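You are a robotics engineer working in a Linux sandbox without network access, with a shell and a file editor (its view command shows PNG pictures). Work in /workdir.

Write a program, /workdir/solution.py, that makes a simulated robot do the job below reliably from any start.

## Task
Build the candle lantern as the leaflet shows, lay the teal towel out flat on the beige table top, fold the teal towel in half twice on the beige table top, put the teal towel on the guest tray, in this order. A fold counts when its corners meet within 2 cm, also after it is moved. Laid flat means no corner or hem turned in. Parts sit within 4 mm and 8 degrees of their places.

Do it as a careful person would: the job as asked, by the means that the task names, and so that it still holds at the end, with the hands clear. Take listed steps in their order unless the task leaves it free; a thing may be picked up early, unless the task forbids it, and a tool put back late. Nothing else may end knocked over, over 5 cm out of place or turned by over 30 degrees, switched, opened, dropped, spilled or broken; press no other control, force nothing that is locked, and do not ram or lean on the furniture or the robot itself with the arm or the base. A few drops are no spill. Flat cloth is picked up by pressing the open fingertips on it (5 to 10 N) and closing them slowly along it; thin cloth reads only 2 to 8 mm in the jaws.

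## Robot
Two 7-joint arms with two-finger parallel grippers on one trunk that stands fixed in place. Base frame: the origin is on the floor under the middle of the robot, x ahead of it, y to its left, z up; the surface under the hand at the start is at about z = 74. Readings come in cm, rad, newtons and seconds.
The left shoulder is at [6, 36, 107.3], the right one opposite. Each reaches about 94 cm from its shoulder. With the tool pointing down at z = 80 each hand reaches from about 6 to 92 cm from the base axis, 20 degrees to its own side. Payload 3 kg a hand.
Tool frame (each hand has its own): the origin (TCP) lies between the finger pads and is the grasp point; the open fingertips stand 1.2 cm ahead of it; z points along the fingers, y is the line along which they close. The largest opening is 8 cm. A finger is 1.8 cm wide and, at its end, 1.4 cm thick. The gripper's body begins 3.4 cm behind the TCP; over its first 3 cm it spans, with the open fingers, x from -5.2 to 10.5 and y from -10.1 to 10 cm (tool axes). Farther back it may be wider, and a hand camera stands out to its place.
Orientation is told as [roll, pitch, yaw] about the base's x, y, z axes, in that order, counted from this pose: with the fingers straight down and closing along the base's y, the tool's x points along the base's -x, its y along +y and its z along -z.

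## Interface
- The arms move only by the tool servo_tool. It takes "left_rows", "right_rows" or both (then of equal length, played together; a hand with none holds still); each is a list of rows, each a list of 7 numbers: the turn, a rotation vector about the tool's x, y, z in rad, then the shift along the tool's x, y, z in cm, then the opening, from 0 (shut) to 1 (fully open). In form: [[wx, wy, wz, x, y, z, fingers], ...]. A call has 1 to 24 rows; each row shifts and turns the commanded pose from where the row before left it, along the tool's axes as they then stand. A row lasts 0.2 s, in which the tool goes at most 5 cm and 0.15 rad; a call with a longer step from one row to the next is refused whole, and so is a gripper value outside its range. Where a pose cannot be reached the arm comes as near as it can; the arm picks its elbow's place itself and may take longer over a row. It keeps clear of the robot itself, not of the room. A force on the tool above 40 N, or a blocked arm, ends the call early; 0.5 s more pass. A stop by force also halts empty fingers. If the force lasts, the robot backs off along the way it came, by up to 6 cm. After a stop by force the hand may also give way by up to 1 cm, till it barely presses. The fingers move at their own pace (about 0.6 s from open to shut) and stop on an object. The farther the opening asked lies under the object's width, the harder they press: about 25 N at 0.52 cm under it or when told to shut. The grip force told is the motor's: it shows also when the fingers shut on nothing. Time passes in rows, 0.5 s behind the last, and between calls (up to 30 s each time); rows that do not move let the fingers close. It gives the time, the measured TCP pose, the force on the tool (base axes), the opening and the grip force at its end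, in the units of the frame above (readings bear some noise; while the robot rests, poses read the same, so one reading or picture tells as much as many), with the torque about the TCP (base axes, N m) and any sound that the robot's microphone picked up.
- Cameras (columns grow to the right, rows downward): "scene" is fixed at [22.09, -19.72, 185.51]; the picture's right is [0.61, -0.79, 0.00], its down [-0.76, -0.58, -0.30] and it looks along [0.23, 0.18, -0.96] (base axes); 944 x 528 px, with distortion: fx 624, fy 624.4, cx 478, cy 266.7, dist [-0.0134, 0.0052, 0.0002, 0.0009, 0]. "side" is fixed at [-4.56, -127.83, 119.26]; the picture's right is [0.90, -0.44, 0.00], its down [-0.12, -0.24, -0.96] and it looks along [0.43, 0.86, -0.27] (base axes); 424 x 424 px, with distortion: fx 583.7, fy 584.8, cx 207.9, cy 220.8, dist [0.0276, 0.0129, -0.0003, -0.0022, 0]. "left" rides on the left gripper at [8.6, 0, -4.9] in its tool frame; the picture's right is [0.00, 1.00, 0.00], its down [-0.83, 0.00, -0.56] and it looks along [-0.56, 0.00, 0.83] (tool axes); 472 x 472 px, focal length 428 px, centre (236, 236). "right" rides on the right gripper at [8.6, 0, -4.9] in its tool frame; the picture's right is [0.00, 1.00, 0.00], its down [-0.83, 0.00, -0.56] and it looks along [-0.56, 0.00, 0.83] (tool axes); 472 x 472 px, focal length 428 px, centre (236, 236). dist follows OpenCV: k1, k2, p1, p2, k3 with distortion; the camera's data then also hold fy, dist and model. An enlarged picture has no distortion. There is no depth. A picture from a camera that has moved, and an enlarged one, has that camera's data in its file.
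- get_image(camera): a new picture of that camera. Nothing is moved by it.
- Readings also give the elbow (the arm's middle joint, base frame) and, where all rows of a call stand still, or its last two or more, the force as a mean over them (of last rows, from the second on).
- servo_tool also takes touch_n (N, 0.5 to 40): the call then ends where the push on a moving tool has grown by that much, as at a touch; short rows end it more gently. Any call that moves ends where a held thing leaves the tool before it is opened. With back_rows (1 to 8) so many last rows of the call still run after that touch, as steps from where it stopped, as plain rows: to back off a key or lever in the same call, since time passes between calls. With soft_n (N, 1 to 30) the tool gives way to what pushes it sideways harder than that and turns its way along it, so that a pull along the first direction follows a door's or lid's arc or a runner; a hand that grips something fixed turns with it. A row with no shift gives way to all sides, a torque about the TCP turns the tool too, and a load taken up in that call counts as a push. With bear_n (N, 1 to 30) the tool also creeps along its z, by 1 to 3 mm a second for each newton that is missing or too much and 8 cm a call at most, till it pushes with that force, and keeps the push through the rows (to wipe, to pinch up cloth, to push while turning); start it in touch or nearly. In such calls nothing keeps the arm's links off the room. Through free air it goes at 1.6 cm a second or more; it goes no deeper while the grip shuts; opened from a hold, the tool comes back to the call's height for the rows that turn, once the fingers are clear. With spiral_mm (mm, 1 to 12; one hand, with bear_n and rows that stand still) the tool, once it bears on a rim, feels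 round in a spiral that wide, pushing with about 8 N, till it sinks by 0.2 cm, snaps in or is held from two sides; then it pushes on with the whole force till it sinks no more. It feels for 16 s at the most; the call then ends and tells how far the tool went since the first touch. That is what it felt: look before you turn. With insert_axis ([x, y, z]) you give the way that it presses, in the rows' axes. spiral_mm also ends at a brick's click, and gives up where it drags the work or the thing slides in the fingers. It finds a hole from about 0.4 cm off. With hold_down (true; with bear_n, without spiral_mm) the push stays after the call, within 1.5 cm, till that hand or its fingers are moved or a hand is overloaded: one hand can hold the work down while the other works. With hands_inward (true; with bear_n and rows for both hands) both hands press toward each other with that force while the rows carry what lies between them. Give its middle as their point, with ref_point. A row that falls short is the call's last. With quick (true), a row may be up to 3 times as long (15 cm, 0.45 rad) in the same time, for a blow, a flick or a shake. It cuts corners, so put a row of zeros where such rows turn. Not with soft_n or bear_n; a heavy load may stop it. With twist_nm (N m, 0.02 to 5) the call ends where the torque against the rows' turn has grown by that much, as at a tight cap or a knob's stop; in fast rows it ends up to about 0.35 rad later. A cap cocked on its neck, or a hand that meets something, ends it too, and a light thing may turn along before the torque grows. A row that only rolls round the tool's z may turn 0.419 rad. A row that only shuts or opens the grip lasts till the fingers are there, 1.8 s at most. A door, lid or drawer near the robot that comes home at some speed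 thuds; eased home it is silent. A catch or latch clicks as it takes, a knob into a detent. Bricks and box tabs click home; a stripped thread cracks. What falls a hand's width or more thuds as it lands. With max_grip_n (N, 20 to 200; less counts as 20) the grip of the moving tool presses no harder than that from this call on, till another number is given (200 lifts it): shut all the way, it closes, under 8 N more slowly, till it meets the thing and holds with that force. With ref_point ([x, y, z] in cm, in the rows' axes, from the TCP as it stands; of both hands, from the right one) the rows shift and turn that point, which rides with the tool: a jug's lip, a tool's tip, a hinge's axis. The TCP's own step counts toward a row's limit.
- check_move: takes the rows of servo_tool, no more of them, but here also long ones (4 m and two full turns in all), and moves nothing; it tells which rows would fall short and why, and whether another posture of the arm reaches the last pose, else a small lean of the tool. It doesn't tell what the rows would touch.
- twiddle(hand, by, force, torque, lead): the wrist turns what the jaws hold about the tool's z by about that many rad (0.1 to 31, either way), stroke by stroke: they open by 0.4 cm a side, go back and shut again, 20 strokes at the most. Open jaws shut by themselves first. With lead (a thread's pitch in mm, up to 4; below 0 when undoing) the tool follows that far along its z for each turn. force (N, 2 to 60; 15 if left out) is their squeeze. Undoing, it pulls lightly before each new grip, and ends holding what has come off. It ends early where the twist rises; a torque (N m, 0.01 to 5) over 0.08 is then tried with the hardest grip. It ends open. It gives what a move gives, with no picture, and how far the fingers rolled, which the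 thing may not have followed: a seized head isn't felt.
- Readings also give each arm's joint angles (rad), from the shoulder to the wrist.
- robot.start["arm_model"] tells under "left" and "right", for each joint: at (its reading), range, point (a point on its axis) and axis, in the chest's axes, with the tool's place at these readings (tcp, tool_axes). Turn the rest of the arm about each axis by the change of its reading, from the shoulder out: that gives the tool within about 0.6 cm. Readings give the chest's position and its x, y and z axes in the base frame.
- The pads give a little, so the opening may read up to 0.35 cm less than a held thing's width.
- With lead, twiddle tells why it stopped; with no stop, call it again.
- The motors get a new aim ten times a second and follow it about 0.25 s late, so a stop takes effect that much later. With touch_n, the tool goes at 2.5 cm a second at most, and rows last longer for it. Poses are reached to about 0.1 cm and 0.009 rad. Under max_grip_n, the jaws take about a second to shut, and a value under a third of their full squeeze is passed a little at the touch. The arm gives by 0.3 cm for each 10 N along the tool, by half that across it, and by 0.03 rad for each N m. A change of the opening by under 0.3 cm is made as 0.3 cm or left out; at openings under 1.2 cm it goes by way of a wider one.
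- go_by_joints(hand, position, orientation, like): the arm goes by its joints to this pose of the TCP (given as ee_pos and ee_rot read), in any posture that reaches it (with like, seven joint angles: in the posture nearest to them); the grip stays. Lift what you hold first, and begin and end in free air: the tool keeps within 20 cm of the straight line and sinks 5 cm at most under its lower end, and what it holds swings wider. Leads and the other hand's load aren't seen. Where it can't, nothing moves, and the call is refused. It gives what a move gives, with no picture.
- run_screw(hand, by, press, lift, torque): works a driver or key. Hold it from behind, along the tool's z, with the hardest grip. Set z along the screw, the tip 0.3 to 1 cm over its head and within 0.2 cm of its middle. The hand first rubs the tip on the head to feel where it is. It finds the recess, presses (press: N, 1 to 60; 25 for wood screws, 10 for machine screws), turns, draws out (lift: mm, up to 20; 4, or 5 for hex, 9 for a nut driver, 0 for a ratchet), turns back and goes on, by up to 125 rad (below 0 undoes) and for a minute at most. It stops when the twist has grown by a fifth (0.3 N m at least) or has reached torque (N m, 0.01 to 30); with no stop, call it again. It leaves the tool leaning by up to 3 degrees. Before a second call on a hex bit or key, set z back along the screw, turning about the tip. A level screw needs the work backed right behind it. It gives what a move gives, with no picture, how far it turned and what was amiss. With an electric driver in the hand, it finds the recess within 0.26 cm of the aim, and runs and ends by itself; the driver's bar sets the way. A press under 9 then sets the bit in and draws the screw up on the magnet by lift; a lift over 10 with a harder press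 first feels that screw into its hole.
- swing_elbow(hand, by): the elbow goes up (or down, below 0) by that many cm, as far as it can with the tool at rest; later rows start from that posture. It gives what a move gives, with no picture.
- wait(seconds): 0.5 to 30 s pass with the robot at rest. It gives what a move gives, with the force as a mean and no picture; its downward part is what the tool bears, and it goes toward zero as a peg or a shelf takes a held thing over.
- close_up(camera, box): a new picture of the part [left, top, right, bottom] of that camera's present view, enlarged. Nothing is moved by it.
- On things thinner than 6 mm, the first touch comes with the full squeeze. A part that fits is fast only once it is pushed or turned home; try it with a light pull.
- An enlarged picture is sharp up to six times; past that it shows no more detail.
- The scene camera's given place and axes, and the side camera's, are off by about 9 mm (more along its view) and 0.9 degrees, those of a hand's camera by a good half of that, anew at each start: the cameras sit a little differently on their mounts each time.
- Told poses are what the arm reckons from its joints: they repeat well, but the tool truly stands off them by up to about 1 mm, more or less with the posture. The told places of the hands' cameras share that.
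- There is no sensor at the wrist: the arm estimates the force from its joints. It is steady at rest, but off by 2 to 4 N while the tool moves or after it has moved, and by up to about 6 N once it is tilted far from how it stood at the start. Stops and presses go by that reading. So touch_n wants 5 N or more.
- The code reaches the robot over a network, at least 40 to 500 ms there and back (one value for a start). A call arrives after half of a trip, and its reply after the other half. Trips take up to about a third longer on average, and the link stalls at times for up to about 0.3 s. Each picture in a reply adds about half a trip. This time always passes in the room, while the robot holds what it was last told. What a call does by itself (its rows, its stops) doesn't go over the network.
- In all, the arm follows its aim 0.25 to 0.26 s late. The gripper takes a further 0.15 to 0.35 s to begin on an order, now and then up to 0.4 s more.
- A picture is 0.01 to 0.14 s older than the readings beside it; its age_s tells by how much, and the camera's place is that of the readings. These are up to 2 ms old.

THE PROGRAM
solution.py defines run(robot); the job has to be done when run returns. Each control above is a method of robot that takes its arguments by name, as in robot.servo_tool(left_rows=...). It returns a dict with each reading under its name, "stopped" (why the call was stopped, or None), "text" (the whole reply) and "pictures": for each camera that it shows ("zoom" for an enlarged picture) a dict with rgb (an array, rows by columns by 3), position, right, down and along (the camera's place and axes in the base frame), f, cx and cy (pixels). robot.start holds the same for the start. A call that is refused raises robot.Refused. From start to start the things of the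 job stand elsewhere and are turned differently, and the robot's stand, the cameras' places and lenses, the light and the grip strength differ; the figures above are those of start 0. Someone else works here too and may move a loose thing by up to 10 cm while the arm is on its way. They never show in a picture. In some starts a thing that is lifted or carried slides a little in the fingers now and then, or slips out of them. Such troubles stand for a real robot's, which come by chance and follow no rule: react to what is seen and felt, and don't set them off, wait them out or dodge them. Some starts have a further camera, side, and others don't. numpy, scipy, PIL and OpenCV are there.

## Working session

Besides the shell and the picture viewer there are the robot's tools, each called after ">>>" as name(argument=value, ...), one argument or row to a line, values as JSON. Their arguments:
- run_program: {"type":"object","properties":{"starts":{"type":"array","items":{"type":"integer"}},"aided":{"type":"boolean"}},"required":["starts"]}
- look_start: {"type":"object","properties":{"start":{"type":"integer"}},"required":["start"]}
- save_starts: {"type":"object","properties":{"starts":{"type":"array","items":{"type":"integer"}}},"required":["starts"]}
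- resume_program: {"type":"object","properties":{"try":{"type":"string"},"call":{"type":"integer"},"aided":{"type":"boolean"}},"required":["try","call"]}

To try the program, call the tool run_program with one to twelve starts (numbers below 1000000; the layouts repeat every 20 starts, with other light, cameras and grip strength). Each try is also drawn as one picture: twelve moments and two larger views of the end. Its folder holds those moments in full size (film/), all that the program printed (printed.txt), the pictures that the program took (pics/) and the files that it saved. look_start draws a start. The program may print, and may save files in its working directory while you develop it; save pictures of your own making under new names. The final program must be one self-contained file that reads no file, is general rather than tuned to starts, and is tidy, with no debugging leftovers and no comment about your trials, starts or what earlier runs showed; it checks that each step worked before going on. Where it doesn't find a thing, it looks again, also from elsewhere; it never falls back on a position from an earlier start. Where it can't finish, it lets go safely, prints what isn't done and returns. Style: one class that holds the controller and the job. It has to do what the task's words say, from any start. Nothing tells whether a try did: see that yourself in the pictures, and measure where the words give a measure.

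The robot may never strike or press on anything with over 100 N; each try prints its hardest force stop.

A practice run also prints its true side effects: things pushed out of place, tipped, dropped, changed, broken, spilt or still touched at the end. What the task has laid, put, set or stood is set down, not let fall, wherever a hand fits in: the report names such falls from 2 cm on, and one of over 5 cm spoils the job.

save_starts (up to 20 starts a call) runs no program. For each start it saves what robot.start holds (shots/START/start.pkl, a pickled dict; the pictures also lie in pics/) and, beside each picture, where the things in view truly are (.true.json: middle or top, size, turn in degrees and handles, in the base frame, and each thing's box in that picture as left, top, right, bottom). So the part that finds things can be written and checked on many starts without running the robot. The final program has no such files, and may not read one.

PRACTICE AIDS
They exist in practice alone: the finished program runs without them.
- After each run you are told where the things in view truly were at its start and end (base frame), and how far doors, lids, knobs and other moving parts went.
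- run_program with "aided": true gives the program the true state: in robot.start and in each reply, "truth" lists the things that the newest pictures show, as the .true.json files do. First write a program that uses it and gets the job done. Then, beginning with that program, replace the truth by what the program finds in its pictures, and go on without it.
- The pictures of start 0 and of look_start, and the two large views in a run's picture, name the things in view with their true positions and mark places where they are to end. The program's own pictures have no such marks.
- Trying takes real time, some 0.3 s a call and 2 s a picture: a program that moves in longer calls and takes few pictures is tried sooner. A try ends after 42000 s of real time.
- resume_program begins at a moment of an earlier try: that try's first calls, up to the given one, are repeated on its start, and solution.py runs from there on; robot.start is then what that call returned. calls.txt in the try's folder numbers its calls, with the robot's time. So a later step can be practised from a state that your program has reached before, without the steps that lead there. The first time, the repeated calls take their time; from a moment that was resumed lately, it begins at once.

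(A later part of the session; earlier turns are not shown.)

View /workdir/v/a.png

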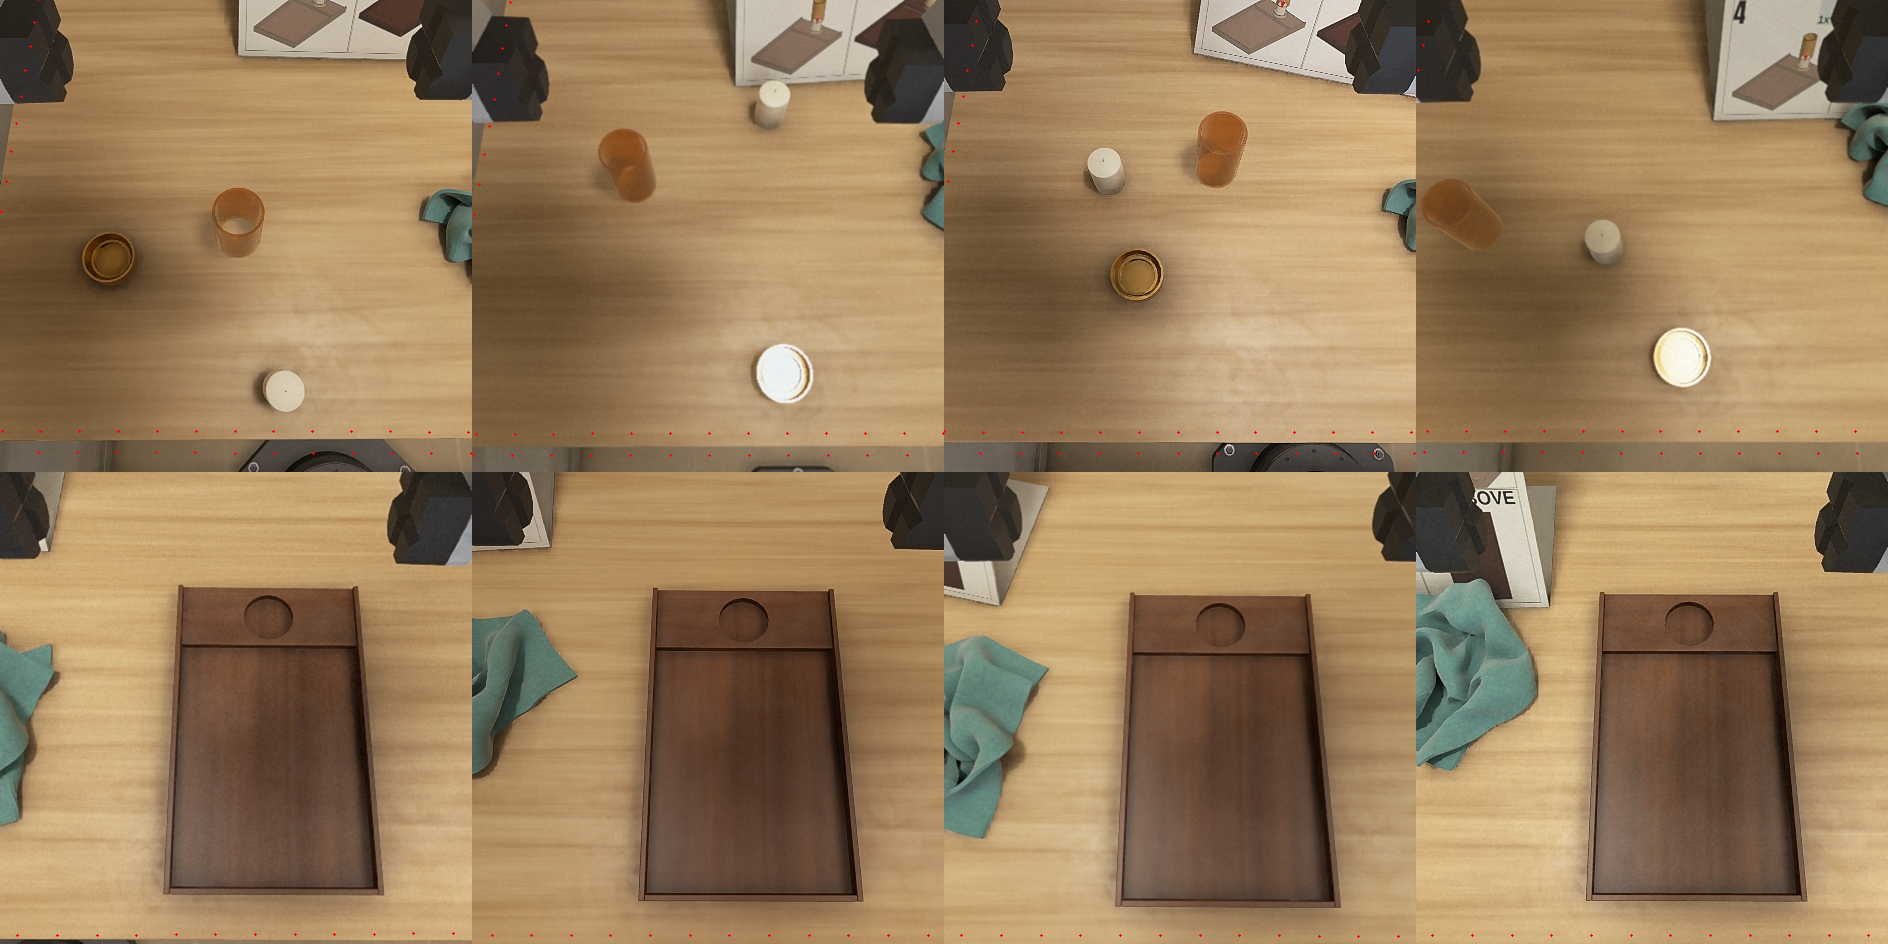

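```bash
cd /workdir; ls; ls runs dev tools
```

```text
dev
pics
runs
shots
solution.py
start0
tools
v
dev:
base.py
cloth.py
e1.py
e2.py
e3.py
e4.py
e5.py
e6.py
fk.py
lant.py
runner.py

runs:
002_start0
003_start0
004_start1
004_start17
004_start4
005_start1
005_start17
005_start4
006_start0
006_start1
006_start12
006_start13
006_start16
006_start18
006_start2
006_start3
006_start4
006_start5
006_start7
006_start9
007_start117
007_start137
007_start157
007_start17
007_start177
007_start197
007_start217
007_start237
007_start37
007_start57
007_start77
007_start97
008_start18
009_start18

tools:
lg.py
mock.py
mont.py
```

```bash
cd /workdir; cat dev/base.py dev/cloth.py
```

```text
import math, time, pickle
import numpy as np, cv2
from scipy.spatial.transform import Rotation as Rot
R0=np.diag([-1.,1.,-1.])
def rot(roll=0.,pitch=0.,yaw=0.):
    return Rot.from_euler('xyz',[roll,pitch,yaw]).as_matrix()@R0
def A(*a): return np.array(a,float)
class B:
    def __init__(s,robot):
        s.r=robot; s.last=robot.start; s.pose={}; s.grip={}; s.n=0; s.truth={}
        s.note(robot.start)
        for h in('left','right'):
            s.sync(h); g=s.last[h+'_finger_gap']; s.grip[h]=0. if s.last[h+'_finger_force']>5 else min(1,g/7.99)
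    def note(s,r):
        s.last={**s.last,**r}
        for t in r.get('truth') or []:
            s.truth[t['name']+('_top' if 'top' in t else '')]=t
        return r
    def sync(s,h):
        s.pose[h]=(np.array(s.last[h+'_ee_pos'],float),rot(*s.last[h+'_ee_rot']))
    def say(s,*a):
        r=s.last
        print(f"[{r['t']:.1f}]",*a,'| L',r['left_ee_pos'],r['left_finger_gap'],r['left_wrist_force'],'| R',r['right_ee_pos'],r['right_finger_gap'],r['right_wrist_force'],r.get('stopped'),flush=True)
    def rows(s,h,way):
        p,R=s.pose[h]; out=[]
        for q,Q,g in way:
            out.append([*map(float,Rot.from_matrix(R.T@Q).as_rotvec()),*map(float,R.T@(q-p)),float(g)]); p,R=q,Q
        return out
    def play(s,ways,**kw):
        n=len(next(iter(ways.values())))
        for i in range(0,n,24):
            a={h+'_rows':s.rows(h,w[i:i+24]) for h,w in ways.items()}
            r=s.note(s.r.servo_tool(**a,**kw))
            for h,w in ways.items():
                q,Q,g=w[i:i+24][-1]; s.pose[h]=(q,Q); s.grip[h]=g
                if r['stopped'] or 'bear_n' in kw or np.linalg.norm(q-r[h+'_ee_pos'])>1.0: s.sync(h)
            if r['stopped']: break
        return r
    def move(s,left=None,right=None,step=4.5,turn=0.14,nmin=1,**kw):
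        T={}
        for h,t in(('left',left),('right',right)):
            if t is None: continue
            p,R=s.pose[h]; t=list(t)+[None]*(3-len(t))
            T[h]=(p,R,p if t[0] is None else np.array(t[0],float),R if t[1] is None else t[1],s.grip[h] if t[2] is None else t[2])
        n=nmin
        for p,R,q,Q,g in T.values():
            n=max(n,math.ceil(np.linalg.norm(q-p)/step),math.ceil(Rot.from_matrix(R.T@Q).magnitude()/turn))
        W={}
        for h,(p,R,q,Q,g) in T.items():
            w=Rot.from_matrix(R.T@Q).as_rotvec()
            W[h]=[(p+(q-p)*k/n,R@Rot.from_rotvec(w*k/n).as_matrix(),g) for k in range(1,n+1)]
        return s.play(W,**kw)
    def go(s,h,p=None,R=None,g=None,**kw):
        return s.move(**{h:(p,R,g)},**kw)
    def pic(s,cam,name=None,box=None):
        r=s.note(s.r.get_image(camera=cam) if box is None else s.r.close_up(camera=cam,box=[int(b) for b in box]))
        P=r['pictures']; p=P['zoom'] if box is not None else P[cam]
        if name:
            pickle.dump((p,r.get('truth')),open(name+'.pkl','wb')); cv2.imwrite(name+'.png',p['rgb'][...,::-1])
        return p
def project(c,P):
    d=np.asarray(P,float)-c['position']; z=d@c['along']; x=d@c['right']/z; y=d@c['down']/z
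    if c.get('dist') is not None:
        k1,k2,p1,p2,k3=c['dist']; r=x*x+y*y; f=1+k1*r+k2*r*r+k3*r**3
        x,y=x*f+2*p1*x*y+p2*(r+2*x*x),y*f+p1*(r+2*y*y)+2*p2*x*y
    return np.stack([c['cx']+c['f']*x,c['cy']+c.get('fy',c['f'])*y],-1)
from scipy import ndimage
TZ=74.0
def unit(v): v=np.asarray(v,float); return v/(np.linalg.norm(v)+1e-12)
def other(h): return 'left' if h=='right' else 'right'
def sgn(h): return 1 if h=='left' else -1
def perp(d): return A(-d[1],d[0])
def Rz(a): return Rot.from_rotvec([0,0,a]).as_matrix()
def teal(rgb):
    f=cv2.GaussianBlur(rgb.astype(np.float32),(0,0),0.8)
    r,g,b=f[...,0],f[...,1],f[...,2]
    return ((g-r)/(g+r+20)>0.0)&((b-r)/(b+r+20)>-0.06)&((g+b-2*r)/(g+b+2*r+30)>0.03)
def wrist(h,p,R):
    S=A(6,36*sgn(h),107.3); z=R[:,2]; q=p-20.7*z; v=q-S; u=unit(v-(v@z)*z)
    return np.linalg.norm(q-8.8*u-S)
RES=0.2
class Top:
    def __init__(s,c,x0,x1,y0,y1,z=TZ+0.4,gap=8):
        s.o=A(x0,y0); X,Y=np.meshgrid(np.arange(x0,x1,RES),np.arange(y0,y1,RES),indexing='ij')
        uv=project(c,np.stack([X,Y,np.full_like(X,z)],-1)).astype(np.float32)
        s.rgb=cv2.remap(c['rgb'],uv[...,0],uv[...,1],cv2.INTER_LINEAR)
        ok=np.ones(c['rgb'].shape[:2],np.float32); w=int(gap*19-25)
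        ok[360:,:236-w]=0; ok[360:,236+w:]=0
        s.seen=cv2.remap(ok,uv[...,0],uv[...,1],cv2.INTER_LINEAR)>0.99
        m=(cv2.remap(teal(c['rgb']).astype(np.float32),uv[...,0],uv[...,1],cv2.INTER_LINEAR)>0.5)&s.seen
        m=ndimage.binary_opening(m,iterations=1); m=ndimage.binary_fill_holes(ndimage.binary_closing(m,iterations=2))
        l,n=ndimage.label(m)
        s.mask=l==1+np.argmax(np.bincount(l.ravel())[1:]) if n else m
        s.pts=np.argwhere(s.mask)*RES+s.o; s.area=len(s.pts)*RES*RES
    def px(s,p): q=(np.asarray(p)[:2]-s.o)/RES; return int(round(q[1])),int(round(q[0]))
    def corners(s,r=2.4):
        k=int(r/RES); yy,xx=np.mgrid[-k:k+1,-k:k+1]; K=(xx*xx+yy*yy<=k*k).astype(np.float32)
        f=cv2.filter2D((s.mask|~s.seen).astype(np.float32),-1,K/K.sum(),borderType=cv2.BORDER_REPLICATE)
        cs=cv2.findContours(s.mask.astype(np.uint8),cv2.RETR_EXTERNAL,cv2.CHAIN_APPROX_NONE)[0]
        if not cs: return []
        c=max(cs,key=len)[:,0,::-1]
        v=f[c[:,0],c[:,1]]; out=[]
        for i in np.argsort(v):
            if v[i]>0.44: break
            p=c[i]*RES+s.o
            if all(np.linalg.norm(p-q[0])>2.5 for q in out):
                out.append((p,unit(s.pts[np.linalg.norm(s.pts-p,axis=1)<4.5].mean(0)-p),float(v[i]*360)))
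        return out
    def save(s,name,marks=(),tr=None):
        im=s.rgb[...,::-1].copy()
        cv2.drawContours(im,cv2.findContours(s.mask.astype(np.uint8),cv2.RETR_EXTERNAL,cv2.CHAIN_APPROX_NONE)[0],-1,(255,0,255),1)
        for m in marks: cv2.circle(im,s.px(m),6,(0,0,255),2)
        im=im[::-1,::-1].copy()
        if tr:
            for i,m in enumerate(tr['own_corners']):
                u,v=s.px(m); u,v=im.shape[1]-1-u,im.shape[0]-1-v
                cv2.circle(im,(u,v),2,(0,255,255),-1); cv2.putText(im,str(i),(u+4,v),0,0.5,(0,255,255),1)
        cv2.imwrite(name+'.png',im)
class Miss(Exception): pass
class C(B):
    def __init__(s,robot):
        super().__init__(robot); s.t0=time.time(); s.k=0
        if 'teal towel' not in s.truth or 'guest tray' not in s.truth: s.pic('scene')
        s.cx,s.cy=s.truth['beige table top_top']['top'][:2] if 'beige table top_top' in s.truth else A(*s.truth['guest tray']['centre'][:2]).round(1)+A(13,34.5) if 'guest tray' in s.truth else (73.4,-14.0)
        s.xw=s.cx-17; s.x0=max(s.cx-33,31); s.ym=max(0,s.cy+6)+(5 if s.cx>75 else 0)
        s.side='side'
    def tw(s,*a):
        t=s.truth.get('teal towel',{}); s.say(*a,'real',int(time.time()-s.t0)); print('      ',t.get('own_corners'),t.get('lies_open'),t.get('top_z'))
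    def path(s,paths,v=4.6,w=0.14,**kw):
        hs=list(paths); cur={h:(*s.pose[h],s.grip[h]) for h in hs}; K=[cur]
        for i in range(max(len(paths[h]) for h in hs)):
            nx={}
            for h in hs:
                t=(list(paths[h][i]) if i<len(paths[h]) else [])+[None]*3
                nx[h]=tuple(cur[h][j] if t[j] is None else t[j] for j in range(3))
            K.append(nx); cur=nx
        L=[max(max(np.linalg.norm(b[h][0]-a[h][0])/v,Rot.from_matrix(a[h][1].T@b[h][1]).magnitude()/w,1e-3) for h in hs) for a,b in zip(K,K[1:])]
        S=np.r_[0,np.cumsum(L)]; n=math.ceil(S[-1]+1.0)
        wt=np.ones(n); wt[0]=wt[-1]=0.5; u=np.cumsum(wt)/wt.sum()*S[-1]
        W={h:[] for h in hs}
        for x in u:
            i=min(np.searchsorted(S,x-1e-9)-1,len(L)-1); i=max(i,0); f=(x-S[i])/L[i]
            for h in hs:
                p,R,_=K[i][h]; q,Q,g=K[i+1][h]
                W[h].append((p+(q-p)*f,R@Rot.from_rotvec(Rot.from_matrix(R.T@Q).as_rotvec()*f).as_matrix(),g))
        r=s.play(W,**kw)
        for h in hs:
            e=np.linalg.norm(K[-1][h][0]-r[h+'_ee_pos'])
            if e>1 and 'touch_n' not in kw: print('SHORT',h,e,K[-1][h][0],r[h+'_ee_pos'],r[h+'_joint angles'],r['stopped'],r['text'].split('\n')[-1])
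        return r
    def shot(s,h,name):
        c=s.pic(h); s.k+=1
        pickle.dump((c,s.last.get('truth'),{k:v for k,v in s.last.items() if k not in('pictures','truth')}),open(f'p{s.k:02d}_{name}.pkl','wb'))
        return c
    def top(s,h,name):
        return Top(s.shot(h,name),s.cx-40,s.cx+14,s.cy-48,s.cy+56,gap=s.last[h+'_finger_gap'])
    def show(s,T,name,marks=()):
        T.save(f'v{s.k:02d}_{name}',marks,s.truth.get('teal towel')); s.tw(name,'area',round(T.area))
    def eye(s,xy,H,pitch=0.3,yaw=0):
        R=rot(0,pitch,yaw); ax=R@A(-0.561,0,0.828)
        cam=A(*xy,TZ)-ax*H/(-ax[2]); return cam-R@A(8.6,0,-4.9),R
    def park(s,h): return (A(36,sgn(h)*36,122),rot(),1)
    def yaw_for(s,d,near=0.):
        y=math.atan2(d[1],d[0])-math.pi/2-near
        return (y+math.pi/2)%math.pi-math.pi/2+near
    def fit(s,h,p,R):
        best=None
        for a in (0,0.1,-0.1,0.2,-0.2,0.3,0.4,0.5):
            Q=R@Rot.from_rotvec([0,a,0]).as_matrix(); w=wrist(h,p,Q); bad=max(0,23-w,w-70.5)
            if best is None or bad<best[0]-0.05: best=(bad,Q)
        return best[1]
    def pinch(s,G,gap=5.0,force=9.5,thick=0.5):
        s.path({h:[(A(*xy,TZ+thick+6),R,gap/8),(A(*xy,TZ+thick+2.4),)] for h,(xy,R) in G.items()},v=3)
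        t=s.last['t']; f0=np.mean([s.last[h+'_wrist_force'][2] for h in G])
        s.path({h:[(A(*xy,TZ+thick+1.1),)] for h,(xy,R) in G.items()},v=0.5,touch_n=8)
        s.say('touch',round(s.last['t']-t,1)); n=math.ceil((gap-1.3)/0.36)
        r=s.play({h:[(*s.pose[h],g/8) for g in [gap]*3+list(np.linspace(gap,1.3,n+1)[1:])+[0]] for h in G},bear_n=float(np.clip(force+f0,force-1,force+3)))
        for h in G: s.grip[h]=0
        s.say('pinched',round(s.last['t']-t,1),[s.last[h+'_finger_force'] for h in G])
        for h in G: s.pic(h,f'g{s.k:02d}{h[0]}')
        s.path({h:[(s.pose[h][0]+A(0,0,2.),)] for h in G},v=1.5)
        s.say('lifted',[s.last[h+'_finger_force'] for h in G])
        return [h for h in G if s.last[h+'_finger_gap']<0.15]
    def take(s,h,t,d,mode,name):
        for k in range(3):
            y=s.yaw_for(d if mode else perp(d))
            s.path({h:[(A(*(t+2*d),TZ+16),rot(0,0,y),1)]})
            T=s.top(h,name); cs=[c for c in T.corners() if np.linalg.norm(c[0]-t)<4]
            if cs: t,d,_=min(cs,key=lambda c:np.linalg.norm(c[0]-t)+c[2]/30)
            s.show(T,name,[t])
            y=s.yaw_for(d if mode else perp(d),y); xy=t+(3.2+k*0.7)*d
            if not s.pinch({h:(xy,s.fit(h,A(*xy,76),rot(0,0,y)))}): return d
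            mode=not mode
        raise Miss()
    def let_go(s,hs,gap=4,up=8):
        s.play({h:[(*s.pose[h],gap/8*k/3) for k in(1,2,3,3)] for h in hs})
        s.path({h:[(s.pose[h][0]+A(0,0,up),)] for h in hs},v=3)
    def survey(s,name,h='right'):
        s.path({other(h):[s.park(other(h))],h:[(*s.eye((s.x0+14,s.ym),58,0.4),1)]})
        T=s.top(h,name); cs=T.corners(); s.show(T,name,[c[0] for c in cs]); return T,cs
    def stretch(s,lim):
        for k in range(3):
            D=np.linalg.norm(s.pose['left'][0]-s.pose['right'][0]); e=(lim-D)/2
            if e<0.2: break
            r=s.move(left=(s.pose['left'][0]+A(0,e,0),),right=(s.pose['right'][0]-A(0,e,0),),step=0.5,touch_n=5)
            f=(r['right_wrist_force'][1]-r['left_wrist_force'][1])/2
            s.say('stretch',round(r['left_ee_pos'][1]-r['right_ee_pos'][1],1),f)
            if f>2: break
        return s.pose['left'][0][1]-s.pose['right'][0][1]
    def lay(s,D,ym,H,xe,RR):
        Y={k:ym+sgn(k)*D/2 for k in RR}
        s.path({k:[(A(xe+H,Y[k],TZ+H+3),),(A(xe+H*0.55,Y[k],TZ+H*0.5),),(A(xe+3,Y[k],TZ+4.5),s.fit(k,A(xe,Y[k],TZ+3),RR[k])),(A(xe,Y[k],TZ+2.4),)] for k in Y},v=3)
        s.tw('laid'); s.let_go(Y)
    def diagonal(s,mode):
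        T,cs=s.survey('heap'); cs=[c for c in cs if c[0][0]<s.cx-8] or cs
        t,d,_=cs[0]; h='right' if t[1]<8 else 'left'
        if h=='left': s.path({'right':[s.park('right')]})
        s.take(h,t,d,mode,'first'); xw=max(s.xw,46)
        for it in range(4):
            o=other(h); sg=sgn(h); Rh=rot(0,-0.9,0)
            P={h:[(s.pose[h][0]+A(0,0,6),),(A(xw,4-sg*8,TZ+58),Rh)]}
            if it:
                P={h:[(A(xw,4-sg*8,TZ+58),Rh)],o:[(A(xw,4-sg*20,TZ+22),rot())]}
                s.path(P); s.path({o:[(s.pose[o][0]+A(0,-sg*3,2),None,0.6),s.park(o)]})
            else: s.path(P); s.note(s.r.wait(seconds=0.5))
            s.path({h:[(A(xw,4+sg*6,TZ+40),rot(0,-0.6,0)),(A(xw,4+sg*27,TZ+22),rot())],o:[(None,),(*s.eye((xw,4-sg*6),40),1)]})
            T=s.top(o,'tail'); cs=T.corners()
            if not cs: raise Miss()
            t,d,_=max(cs,key=lambda c:-sg*c[0][1]); s.show(T,'tail',[t])
            d=s.take(o,t,d,mode,'tailtip')
            D=np.linalg.norm(s.pose[h][0]-s.pose[o][0]); ym=s.ym+3
            dy=math.atan2(sg,0)-math.atan2(d[1],d[0]); dy=(dy+math.pi)%(2*math.pi)-math.pi
            RR={h:rot(),o:rot(0,0,np.clip(Rot.from_matrix(s.pose[o][1]@R0).as_rotvec()[2]+dy,-1.6,1.6))}
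            s.path({k:[(A(xw+6,ym+sgn(k)*D/2,TZ+33),RR[k])] for k in RR})
            D=s.stretch(54); s.pic(s.side,f'h{s.k:02d}'); s.tw('taut',D)
            if D>45: break
            h=o
        s.lay(D-1.5,ym,24,s.x0+1.5,RR)
        return {k:A(s.x0+1.5,ym+sgn(k)*(D/2+1.5)) for k in RR}
    def pair(s,G,mode):
        e=unit(G['left'][0]-G['right'][0]); Q={}
        for h,(t,d) in G.items():
            c=[perp(d),d,perp(e)][mode]; xy=t+3.2*d
            Q[h]=(xy,s.fit(h,A(*xy,76),rot(0,0,s.yaw_for(c,0.3*sgn(h)))))
        s.path({h:[(A(*Q[h][0],TZ+22),Q[h][1],0.5)] for h in Q})
        bad=s.pinch(Q)
        for k in range(2):
            if bad: bad=s.pinch({h:(Q[h][0]+0.8*(k+1)*G[h][1],Q[h][1]) for h in bad})
        if bad: raise Miss()
        a=math.pi/2-math.atan2(e[1],e[0]); D=min(np.linalg.norm(Q['left'][0]-Q['right'][0]),38)
        RR={h:rot(0,0,Rot.from_matrix(Q[h][1]@R0).as_euler('xyz')[2]+a) for h in Q}
        s.path({h:[(s.pose[h][0]+A(0,0,12),),(A(s.x0+22,s.ym+sgn(h)*D/2,TZ+36),RR[h])] for h in Q})
        D=s.stretch(45); s.pic(s.side,f'h{s.k:02d}'); s.tw('edge',D)
        s.lay(D-1.0,s.ym,28,s.x0+2,RR)
    def flatten(s,mode,mode2):
        E=s.diagonal(mode); T,cs=s.survey('M')
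        E={k:min(cs,key=lambda c:np.linalg.norm(c[0]-E[k])+c[2]/30) for k in E}
        best=None
        for c in cs:
            for k in E:
                a,b=np.linalg.norm(c[0]-E[k][0]),np.linalg.norm(c[0]-E[other(k)][0])
                sc=abs(a-44)+abs(b-29)*0.7+abs(c[2]-100)/10
                if best is None or sc<best[0]: best=(sc,{k:E[k][:2],other(k):c[:2]})
        print('pair',best); s.pair(best[1],mode2)
        return s.survey('flat')
```

```bash
cd /workdir; cat dev/lant.py dev/e6.py dev/runner.py; cat tools/mock.py tools/lg.py
```

```text
PARTS={'brass candle cup':(2.9,2.2,2.3),'votive candle':(1.85,5.4,4.2),'amber glass chimney':(2.6,8.5,6.8)}
class L(C):
    def xy(s,n): return A(*s.truth[n]['centre'][:2])
    def clear(s,h,xy,yaw,n):
        R=rot(0,0,yaw); worst=9
        for m,(r,H,_) in PARTS.items():
            if m==n or TZ+H<TZ+PARTS[n][2]+2.6: continue
            x,y=R[:2,:2].T@(s.xy(m)-xy)
            for x0,x1,w in((-5.2,4,10.2),(0,11,3.5)):
                worst=min(worst,math.hypot(max(x0-x,0,x-x1),max(abs(y)-w,0))-r)
        return worst
    def yaw(s,h,xy,n):
        return max(np.arange(-1.6,1.61,0.2),key=lambda a:min(s.clear(h,xy,a,n),2)-0.3*abs(a))
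    def pick(s,h,n):
        r,H,gz=PARTS[n]
        for k in range(3):
            xy=s.xy(n); R=rot(0,0,s.yaw(h,xy,n))
            s.path({h:[(A(*s.pose[h][0][:2],max(s.pose[h][0][2],TZ+20)),),(A(*xy,TZ+H+11),R,1)]}); s.shot(h,'hover_'+n.split()[-1])
            if np.linalg.norm(xy-s.xy(n))>0.3: print('MOVED',n,xy,s.xy(n)); continue
            s.path({h:[(A(*xy,TZ+gz),)]},v=3)
            s.play({h:[(*s.pose[h],0)]}); s.say('grip',n); s.shot(h,'grip_'+n.split()[-1]); return
    def lantern(s):
        s.path({'left':[(*s.eye((s.cx-13,min(s.cy+36,34)),48,0.3),1)],'right':[(*s.eye((s.cx-10,s.cy-30),48,0.3),1)]})
        s.shot('left','parts'); s.shot('right','tray'); s.pic('scene','scene')
        pocket=lambda:A(*s.truth['guest tray']['centre'][:2])+13.5*A(math.cos(math.radians(s.truth['guest tray']['yaw']+90)),math.sin(math.radians(s.truth['guest tray']['yaw']+90)))
        for pitch,yaw,H in((0.45,0,20),(0,-1.2,16),(0,0,14),(0,1.2,16)):
            p,R=s.eye(pocket(),H+2,pitch,yaw); s.path({'right':[(p,R,1)]}); s.shot('right','pocket')
        s.path({'right':[s.park('right')]})
        for n,(r,H,gz) in PARTS.items():
            tag=n.split()[-1]
            if wrist('right',A(*s.xy(n),TZ+12),rot())>66:
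                s.pick('left',n)
                tw=A(*s.truth['teal towel']['centre'][:2]); best=None
                for x in np.arange(s.cx-29,s.cx-10,2.):
                    for y in np.arange(-10,40,2.):
                        q=A(x,y); c=min([np.linalg.norm(q-tw)-18]+[np.linalg.norm(q-s.xy(m))-9 for m in PARTS if m!=n]+[67-wrist('right',A(x,y,TZ+12),rot()),wrist('left',A(x,y,TZ+3),rot())-23])
                        if best is None or c>best[0]: best=(c,q)
                q=best[1]; print('relay',best); R=rot(0,0,s.yaw('left',q,n)); z=TZ+gz+10
                s.path({'left':[(A(*s.pose['left'][0][:2],z),),(A(*q,z),R)]}); s.shot('left','held_'+tag); s.say('carried',s.truth[n])
                s.path({'left':[(A(*q,TZ+gz+0.8),)]},v=3)
                s.path({'left':[(A(*q,TZ+gz-0.5),)]},v=0.3,touch_n=5); s.say('down')
                s.play({'left':[(*s.pose['left'],1)]}); s.path({'left':[(A(*q,TZ+22),),s.park('left')]}); s.shot('left','left_'+tag)
            else: s.path({'left':[s.park('left')]})
            s.pick('right',n); z=TZ+gz+11; q=pocket() if 'cup' in n else s.xy('brass candle cup')
            s.path({'right':[(A(*s.pose['right'][0][:2],z),),(A(s.cx-14,s.cy-20,z+1),rot()),(A(q[0]+2,q[1],z+4),)]}); s.shot('right','held_'+tag); s.say('carried',s.truth[n])
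            q=pocket() if 'cup' in n else s.xy('brass candle cup')
            top={'cup':2.2,'candle':3.5,'chimney':7}[tag]
            s.path({'right':[(A(*q,TZ+gz+top+2),),(A(*q,TZ+gz+top),)]},v=2); s.shot('right','over_'+tag)
            s.path({'right':[(A(*q,TZ+gz+0.2),)]},v=0.4,touch_n=6); s.say('seated',n,'dz',round(s.last['right_ee_pos'][2]-TZ-gz,2))
            if s.last['right_ee_pos'][2]-TZ-gz>1.35:
                r=s.play({'right':[(*s.pose['right'],0)]*2},bear_n=8,spiral_mm=4); print(r['text'].split('\n')[-1]); s.say('spiral','dz',round(s.last['right_ee_pos'][2]-TZ-gz,2))
            s.play({'right':[(*s.pose['right'],1)]}); s.path({'right':[(A(*q,TZ+H+13),)]},v=3); s.shot('right','done_'+tag); print(s.truth[n],pocket())
            s.path({'right':[(A(q[0]-8,q[1]+4,TZ+26),)]})
        s.tw('lantern')
    def corners_true(s): return np.array(s.truth['teal towel']['own_corners'])[:,:2]
    def fold1(s,v):
        K=s.corners_true(); o=np.argsort(K[:,0]); near,far=K[o[:2]],K[o[2:]]; near=near[np.argsort(near[:,1])]; far=far[np.argsort(far[:,1])]
        G={};Tg={}
        for i,h in enumerate(('right','left')):
            u=unit(far[i]-near[i]); w=unit(near[1-i]-near[i])
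            a,b,c,tilt,gap=[(3.0,2.0,u,0,3),(1.6,2.0,u,0.1,4),(1.6,3.0,w,0,3),(2.3,2.0,u,0,2)][v]
            R=rot(0,0,s.yaw_for(c,(1.57 if v!=2 else 0)*sgn(h)))
            R=Rot.from_rotvec(-tilt*A(*perp(u),0)).as_matrix()@R
            xy=near[i]+a*u+b*w; G[h]=(xy,s.fit(h,A(*xy,76),R)); Tg[h]=far[i]-(a-1.2)*u+b*w
        s.path({h:[(A(*G[h][0],TZ+22),G[h][1],0.5)] for h in G})
        bad=s.pinch(G,gap)
        if bad: bad=s.pinch({h:(G[h][0]+0.7*u,G[h][1]) for h in bad},gap)
        if bad: raise Miss()
        P={}
        for h in G:
            a,b=G[h][0],Tg[h]; R=rot(0,0,Rot.from_matrix(G[h][1]@R0).as_euler('xyz')[2])
            if v!=2: R=Rot.from_rotvec(A(0,-0.2,0)).as_matrix()@R
            P[h]=[(A(*(a+(b-a)*f),TZ+1.2+z),R if f>0.4 else None) for f,z in((0.15,7),(0.5,12),(0.85,7),(1,3),(1,1.4))]
        s.path(P,v=2.5); s.pic(s.side,f'h{s.k:02d}f'); s.pic('left',f'f{s.k:02d}'); s.tw('fold1 held')
        s.let_go(G); return s.survey('fold1')
    def fold2(s,v):
        K=s.corners_true(); o=np.argsort(K[:,1]); a,b=K[o[2:]].mean(0),K[o[:2]].mean(0); u=unit(b-a); w=perp(u)*np.sign(-perp(u)[0])
        off,tilt,gap,side=[(3.6,0,4,6.5),(2.0,0.15,5,6.5),(4.5,0,6,6.5)][v]
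        xy=a+off*u+side*w; tg=b-(off-1.5)*u+side*w; R0_=rot(0,0,s.yaw_for(u)); R=Rot.from_rotvec(-tilt*A(*perp(u),0)).as_matrix()@R0_
        s.path({'right':[s.park('right')],'left':[(A(*xy,TZ+22),R,0.6)]})
        if s.pinch({'left':(xy,R)},gap,9): raise Miss()
        s.path({'left':[(A(*(xy+(tg-xy)*f),TZ+1.2+z),R0_) for f,z in((0.15,10),(0.5,17),(0.85,10),(1,4.5),(1,2.4))]},v=3); s.pic(s.side,f'h{s.k:02d}f'); s.pic('left',f'f{s.k:02d}'); s.tw('fold2 held')
        s.let_go(['left'],gap+1); return s.survey('fold2')
    def carry(s,T,v):
        (c0,c1),(w,l),ang=cv2.minAreaRect(T.pts.astype(np.float32)); c=A(c0,c1); u=A(math.cos(math.radians(ang)),math.sin(math.radians(ang)))
        if w>l: w,l=l,w
        else: u=perp(u)
        u*=np.sign(u[1]); print('packet',c,w,l,u)
        end,off,gap=[(-1,4.5,6),(1,4.5,6),(0,0,8)][v]
        xy=c+end*u*(l/2-off); R=rot(0,0,s.yaw_for(u))
        s.path({'right':[(A(*xy,TZ+22),R,1)]})
        s.path({'right':[(A(*xy,TZ+6),R,gap/8),(A(*xy,TZ+3.6),)]},v=3)
        s.play({'right':[(*s.pose['right'],g) for g in [gap/8]+list(np.linspace(gap/8,0,9)[1:])+[0]]},bear_n=10); s.grip['right']=0; s.say('pinched'); s.pic('right',f'g{s.k:02d}r')
        bay=A(*s.truth['guest tray_top']['top'][:2]); R=Rz(math.pi/2*(1 if end<=0 else -1))@rot()
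        if end==0:
            s.path({'right':[(A(*xy,TZ+20),),(A(*bay,TZ+20),R)]},v=3); s.pic(s.side,f'h{s.k:02d}f')
            s.path({'right':[(A(*bay,TZ+4),)]},v=2)
        else:
            e=bay+A(-(l/2-off)-1,0)
            s.path({'right':[(A(*(xy-end*u*5),TZ+12),),(A(*(xy-end*u*8),TZ+26),),(A(bay[0]+4,bay[1],TZ+26),R)]},v=3); s.pic(s.side,f'h{s.k:02d}f')
            s.path({'right':[(A(bay[0]+8,bay[1],TZ+21),),(A(*e,TZ+8)+A(4,0,0),),(A(*e,TZ+4),s.fit('right',A(*e,TZ+4),R))]},v=2)
        s.let_go(['right'],gap)
        s.path({'right':[(*s.eye(bay,40,0.4),1)]}); T=s.top('right','tray'); s.show(T,'tray')
def job(robot):
    s=L(robot); s.pic('right'); s.tw('start')
    K=s.corners_true(); o=np.argsort(K[:,0]); near,far=K[o[:2]],K[o[2:]]; near=near[np.argsort(near[:,1])]; far=far[np.argsort(far[:,1])]
    G={};Tg={}
    for i,h in enumerate(('right','left')):
        u=unit(far[i]-near[i]); w=unit(near[1-i]-near[i]); a,b,gap=2.0,2.0,4.6
        R=rot(0,0,s.yaw_for(u,1.57*sgn(h)))
        xy=near[i]+a*u+b*w; G[h]=(xy,R); Tg[h]=far[i]-1.5*u+b*w
    s.path({h:[(A(*G[h][0],TZ+18),G[h][1],0.6)] for h in G})
    if s.pinch(G,gap): raise Miss()
    P={}
    for h in G:
        a,b=G[h][0],Tg[h]; R=Rot.from_rotvec(A(0,-0.2,0)).as_matrix()@G[h][1]
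        P[h]=[(A(*(a+(b-a)*f),TZ+1.2+z),R if f>0.4 else None) for f,z in((0.15,7),(0.5,12),(0.85,7),(1,3),(1,1.6))]
    s.path(P,v=2.5); s.pic('side','h1'); s.pic('left','f1l'); s.pic('right','f1r'); s.tw('fold1 held')
    s.let_go(G); s.survey('fold1'); s.pic('side','h2')
def run(robot):
    import io,sys,traceback
    out=sys.stdout; sys.stdout=open('log.txt','w')
    try: job(robot)
    except Exception: traceback.print_exc(file=sys.stdout)
    sys.stdout.close(); sys.stdout=out
# crude kinematic stand-in to catch crashes before a real run
import pickle,json,glob,sys,runpy,os,numpy as np,cv2
from scipy.spatial.transform import Rotation as Rot
R0=np.diag([-1.,1.,-1.])
class Refused(Exception): pass
class M:
    Refused=Refused
    def __init__(s,i):
        s.start=pickle.load(open(f'/workdir/shots/{i}/start.pkl','rb'))
        s.truth=[t for f in glob.glob(f'/workdir/shots/{i}/pics/*.true.json') for t in json.load(open(f))['things']]
        s.start['truth']=s.truth; s.r={k:v for k,v in s.start.items() if k not in('pictures',)}
        t=[t for t in s.truth if t['name']=='teal towel'][0]; c=t['centre']; s.c=c
        t['own_corners']=[[c[0]+a*15,c[1]+b*22,74.3] for a,b in((-1,-1),(-1,1),(1,1),(1,-1))]; t['lies_open']=0.88
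    def servo_tool(s,**k):
        for h in('left','right'):
            p=np.array(s.r[h+'_ee_pos']); R=Rot.from_euler('xyz',s.r[h+'_ee_rot']).as_matrix()@R0
            for w in k.get(h+'_rows') or []:
                assert np.linalg.norm(w[:3])<=0.15 and np.linalg.norm(w[3:6])<=5 and 0<=w[6]<=1,w
                p=p+R@w[3:6]; R=R@Rot.from_rotvec(w[:3]).as_matrix(); s.r[h+'_finger_gap']=max(0.6,w[6]*8)
            s.r[h+'_ee_pos']=[round(float(x),2) for x in p]; s.r[h+'_ee_rot']=list(Rot.from_matrix(R@R0).as_euler('xyz'))
        s.r['t']+=0.5+0.2*len(k.get('left_rows') or k.get('right_rows')); return dict(s.r)
    def wait(s,seconds): return dict(s.r)
    def get_image(s,camera):
        c=dict(s.start['pictures'][camera])
        if camera in('left','right'):
            p=np.array(s.r[camera+'_ee_pos']); R=Rot.from_euler('xyz',s.r[camera+'_ee_rot']).as_matrix()@R0
            c.update(position=p+R@[8.6,0,-4.9],right=R@[0,1,0],down=R@[-.828,0,-.561],along=R@[-.561,0,.828])
            im=np.full((472,472,3),(200,160,100),np.uint8); d=np.array([[s.c[0]+a*8,s.c[1]+b*10,74.3] for a,b in((-1,-1),(-1,1),(1,1),(1,-1))])-c['position']
            cv2.fillPoly(im,[np.int32(236+428*np.c_[d@c['right'],d@c['down']]/np.maximum(d@c['along'],1)[:,None])],(70,120,115)); c['rgb']=im
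        return {'pictures':{camera:c},'truth':s.truth,'stopped':None,'text':''}
os.makedirs('/tmp/mock',exist_ok=True); os.chdir('/tmp/mock')
runpy.run_path('/workdir/solution.py')['run'](M(int(sys.argv[1])))
import sys,re
for l in open(sys.argv[1]):
    l=l.rstrip()
    if l.startswith('      '): 
        if '-t' in sys.argv: print('   ',re.sub(r'[\[\],]','',l.strip()))
        continue
    l=re.sub(r"\{'name.*?'centre': (\[.*?\]).*?'tilt': (\d+).*?\}",r'\1 tilt \2',l)
    l=re.sub(r'(\d+\.\d)\d+',r'\1',l) if '-f' not in sys.argv else l
    l=l.replace(' None','').replace(', ',' ').replace('the commanded pose is now the measured one','').replace('the force on the tool changed by as much as was asked; the commanded pose now lies on the row\'s line as far along as the tool got','TOUCH').replace('stopped in row','row').replace('amber glass ','').replace('brass candle ','').replace('votive ','').replace('np.float64','').replace('array','')
    print(l[:260])
```

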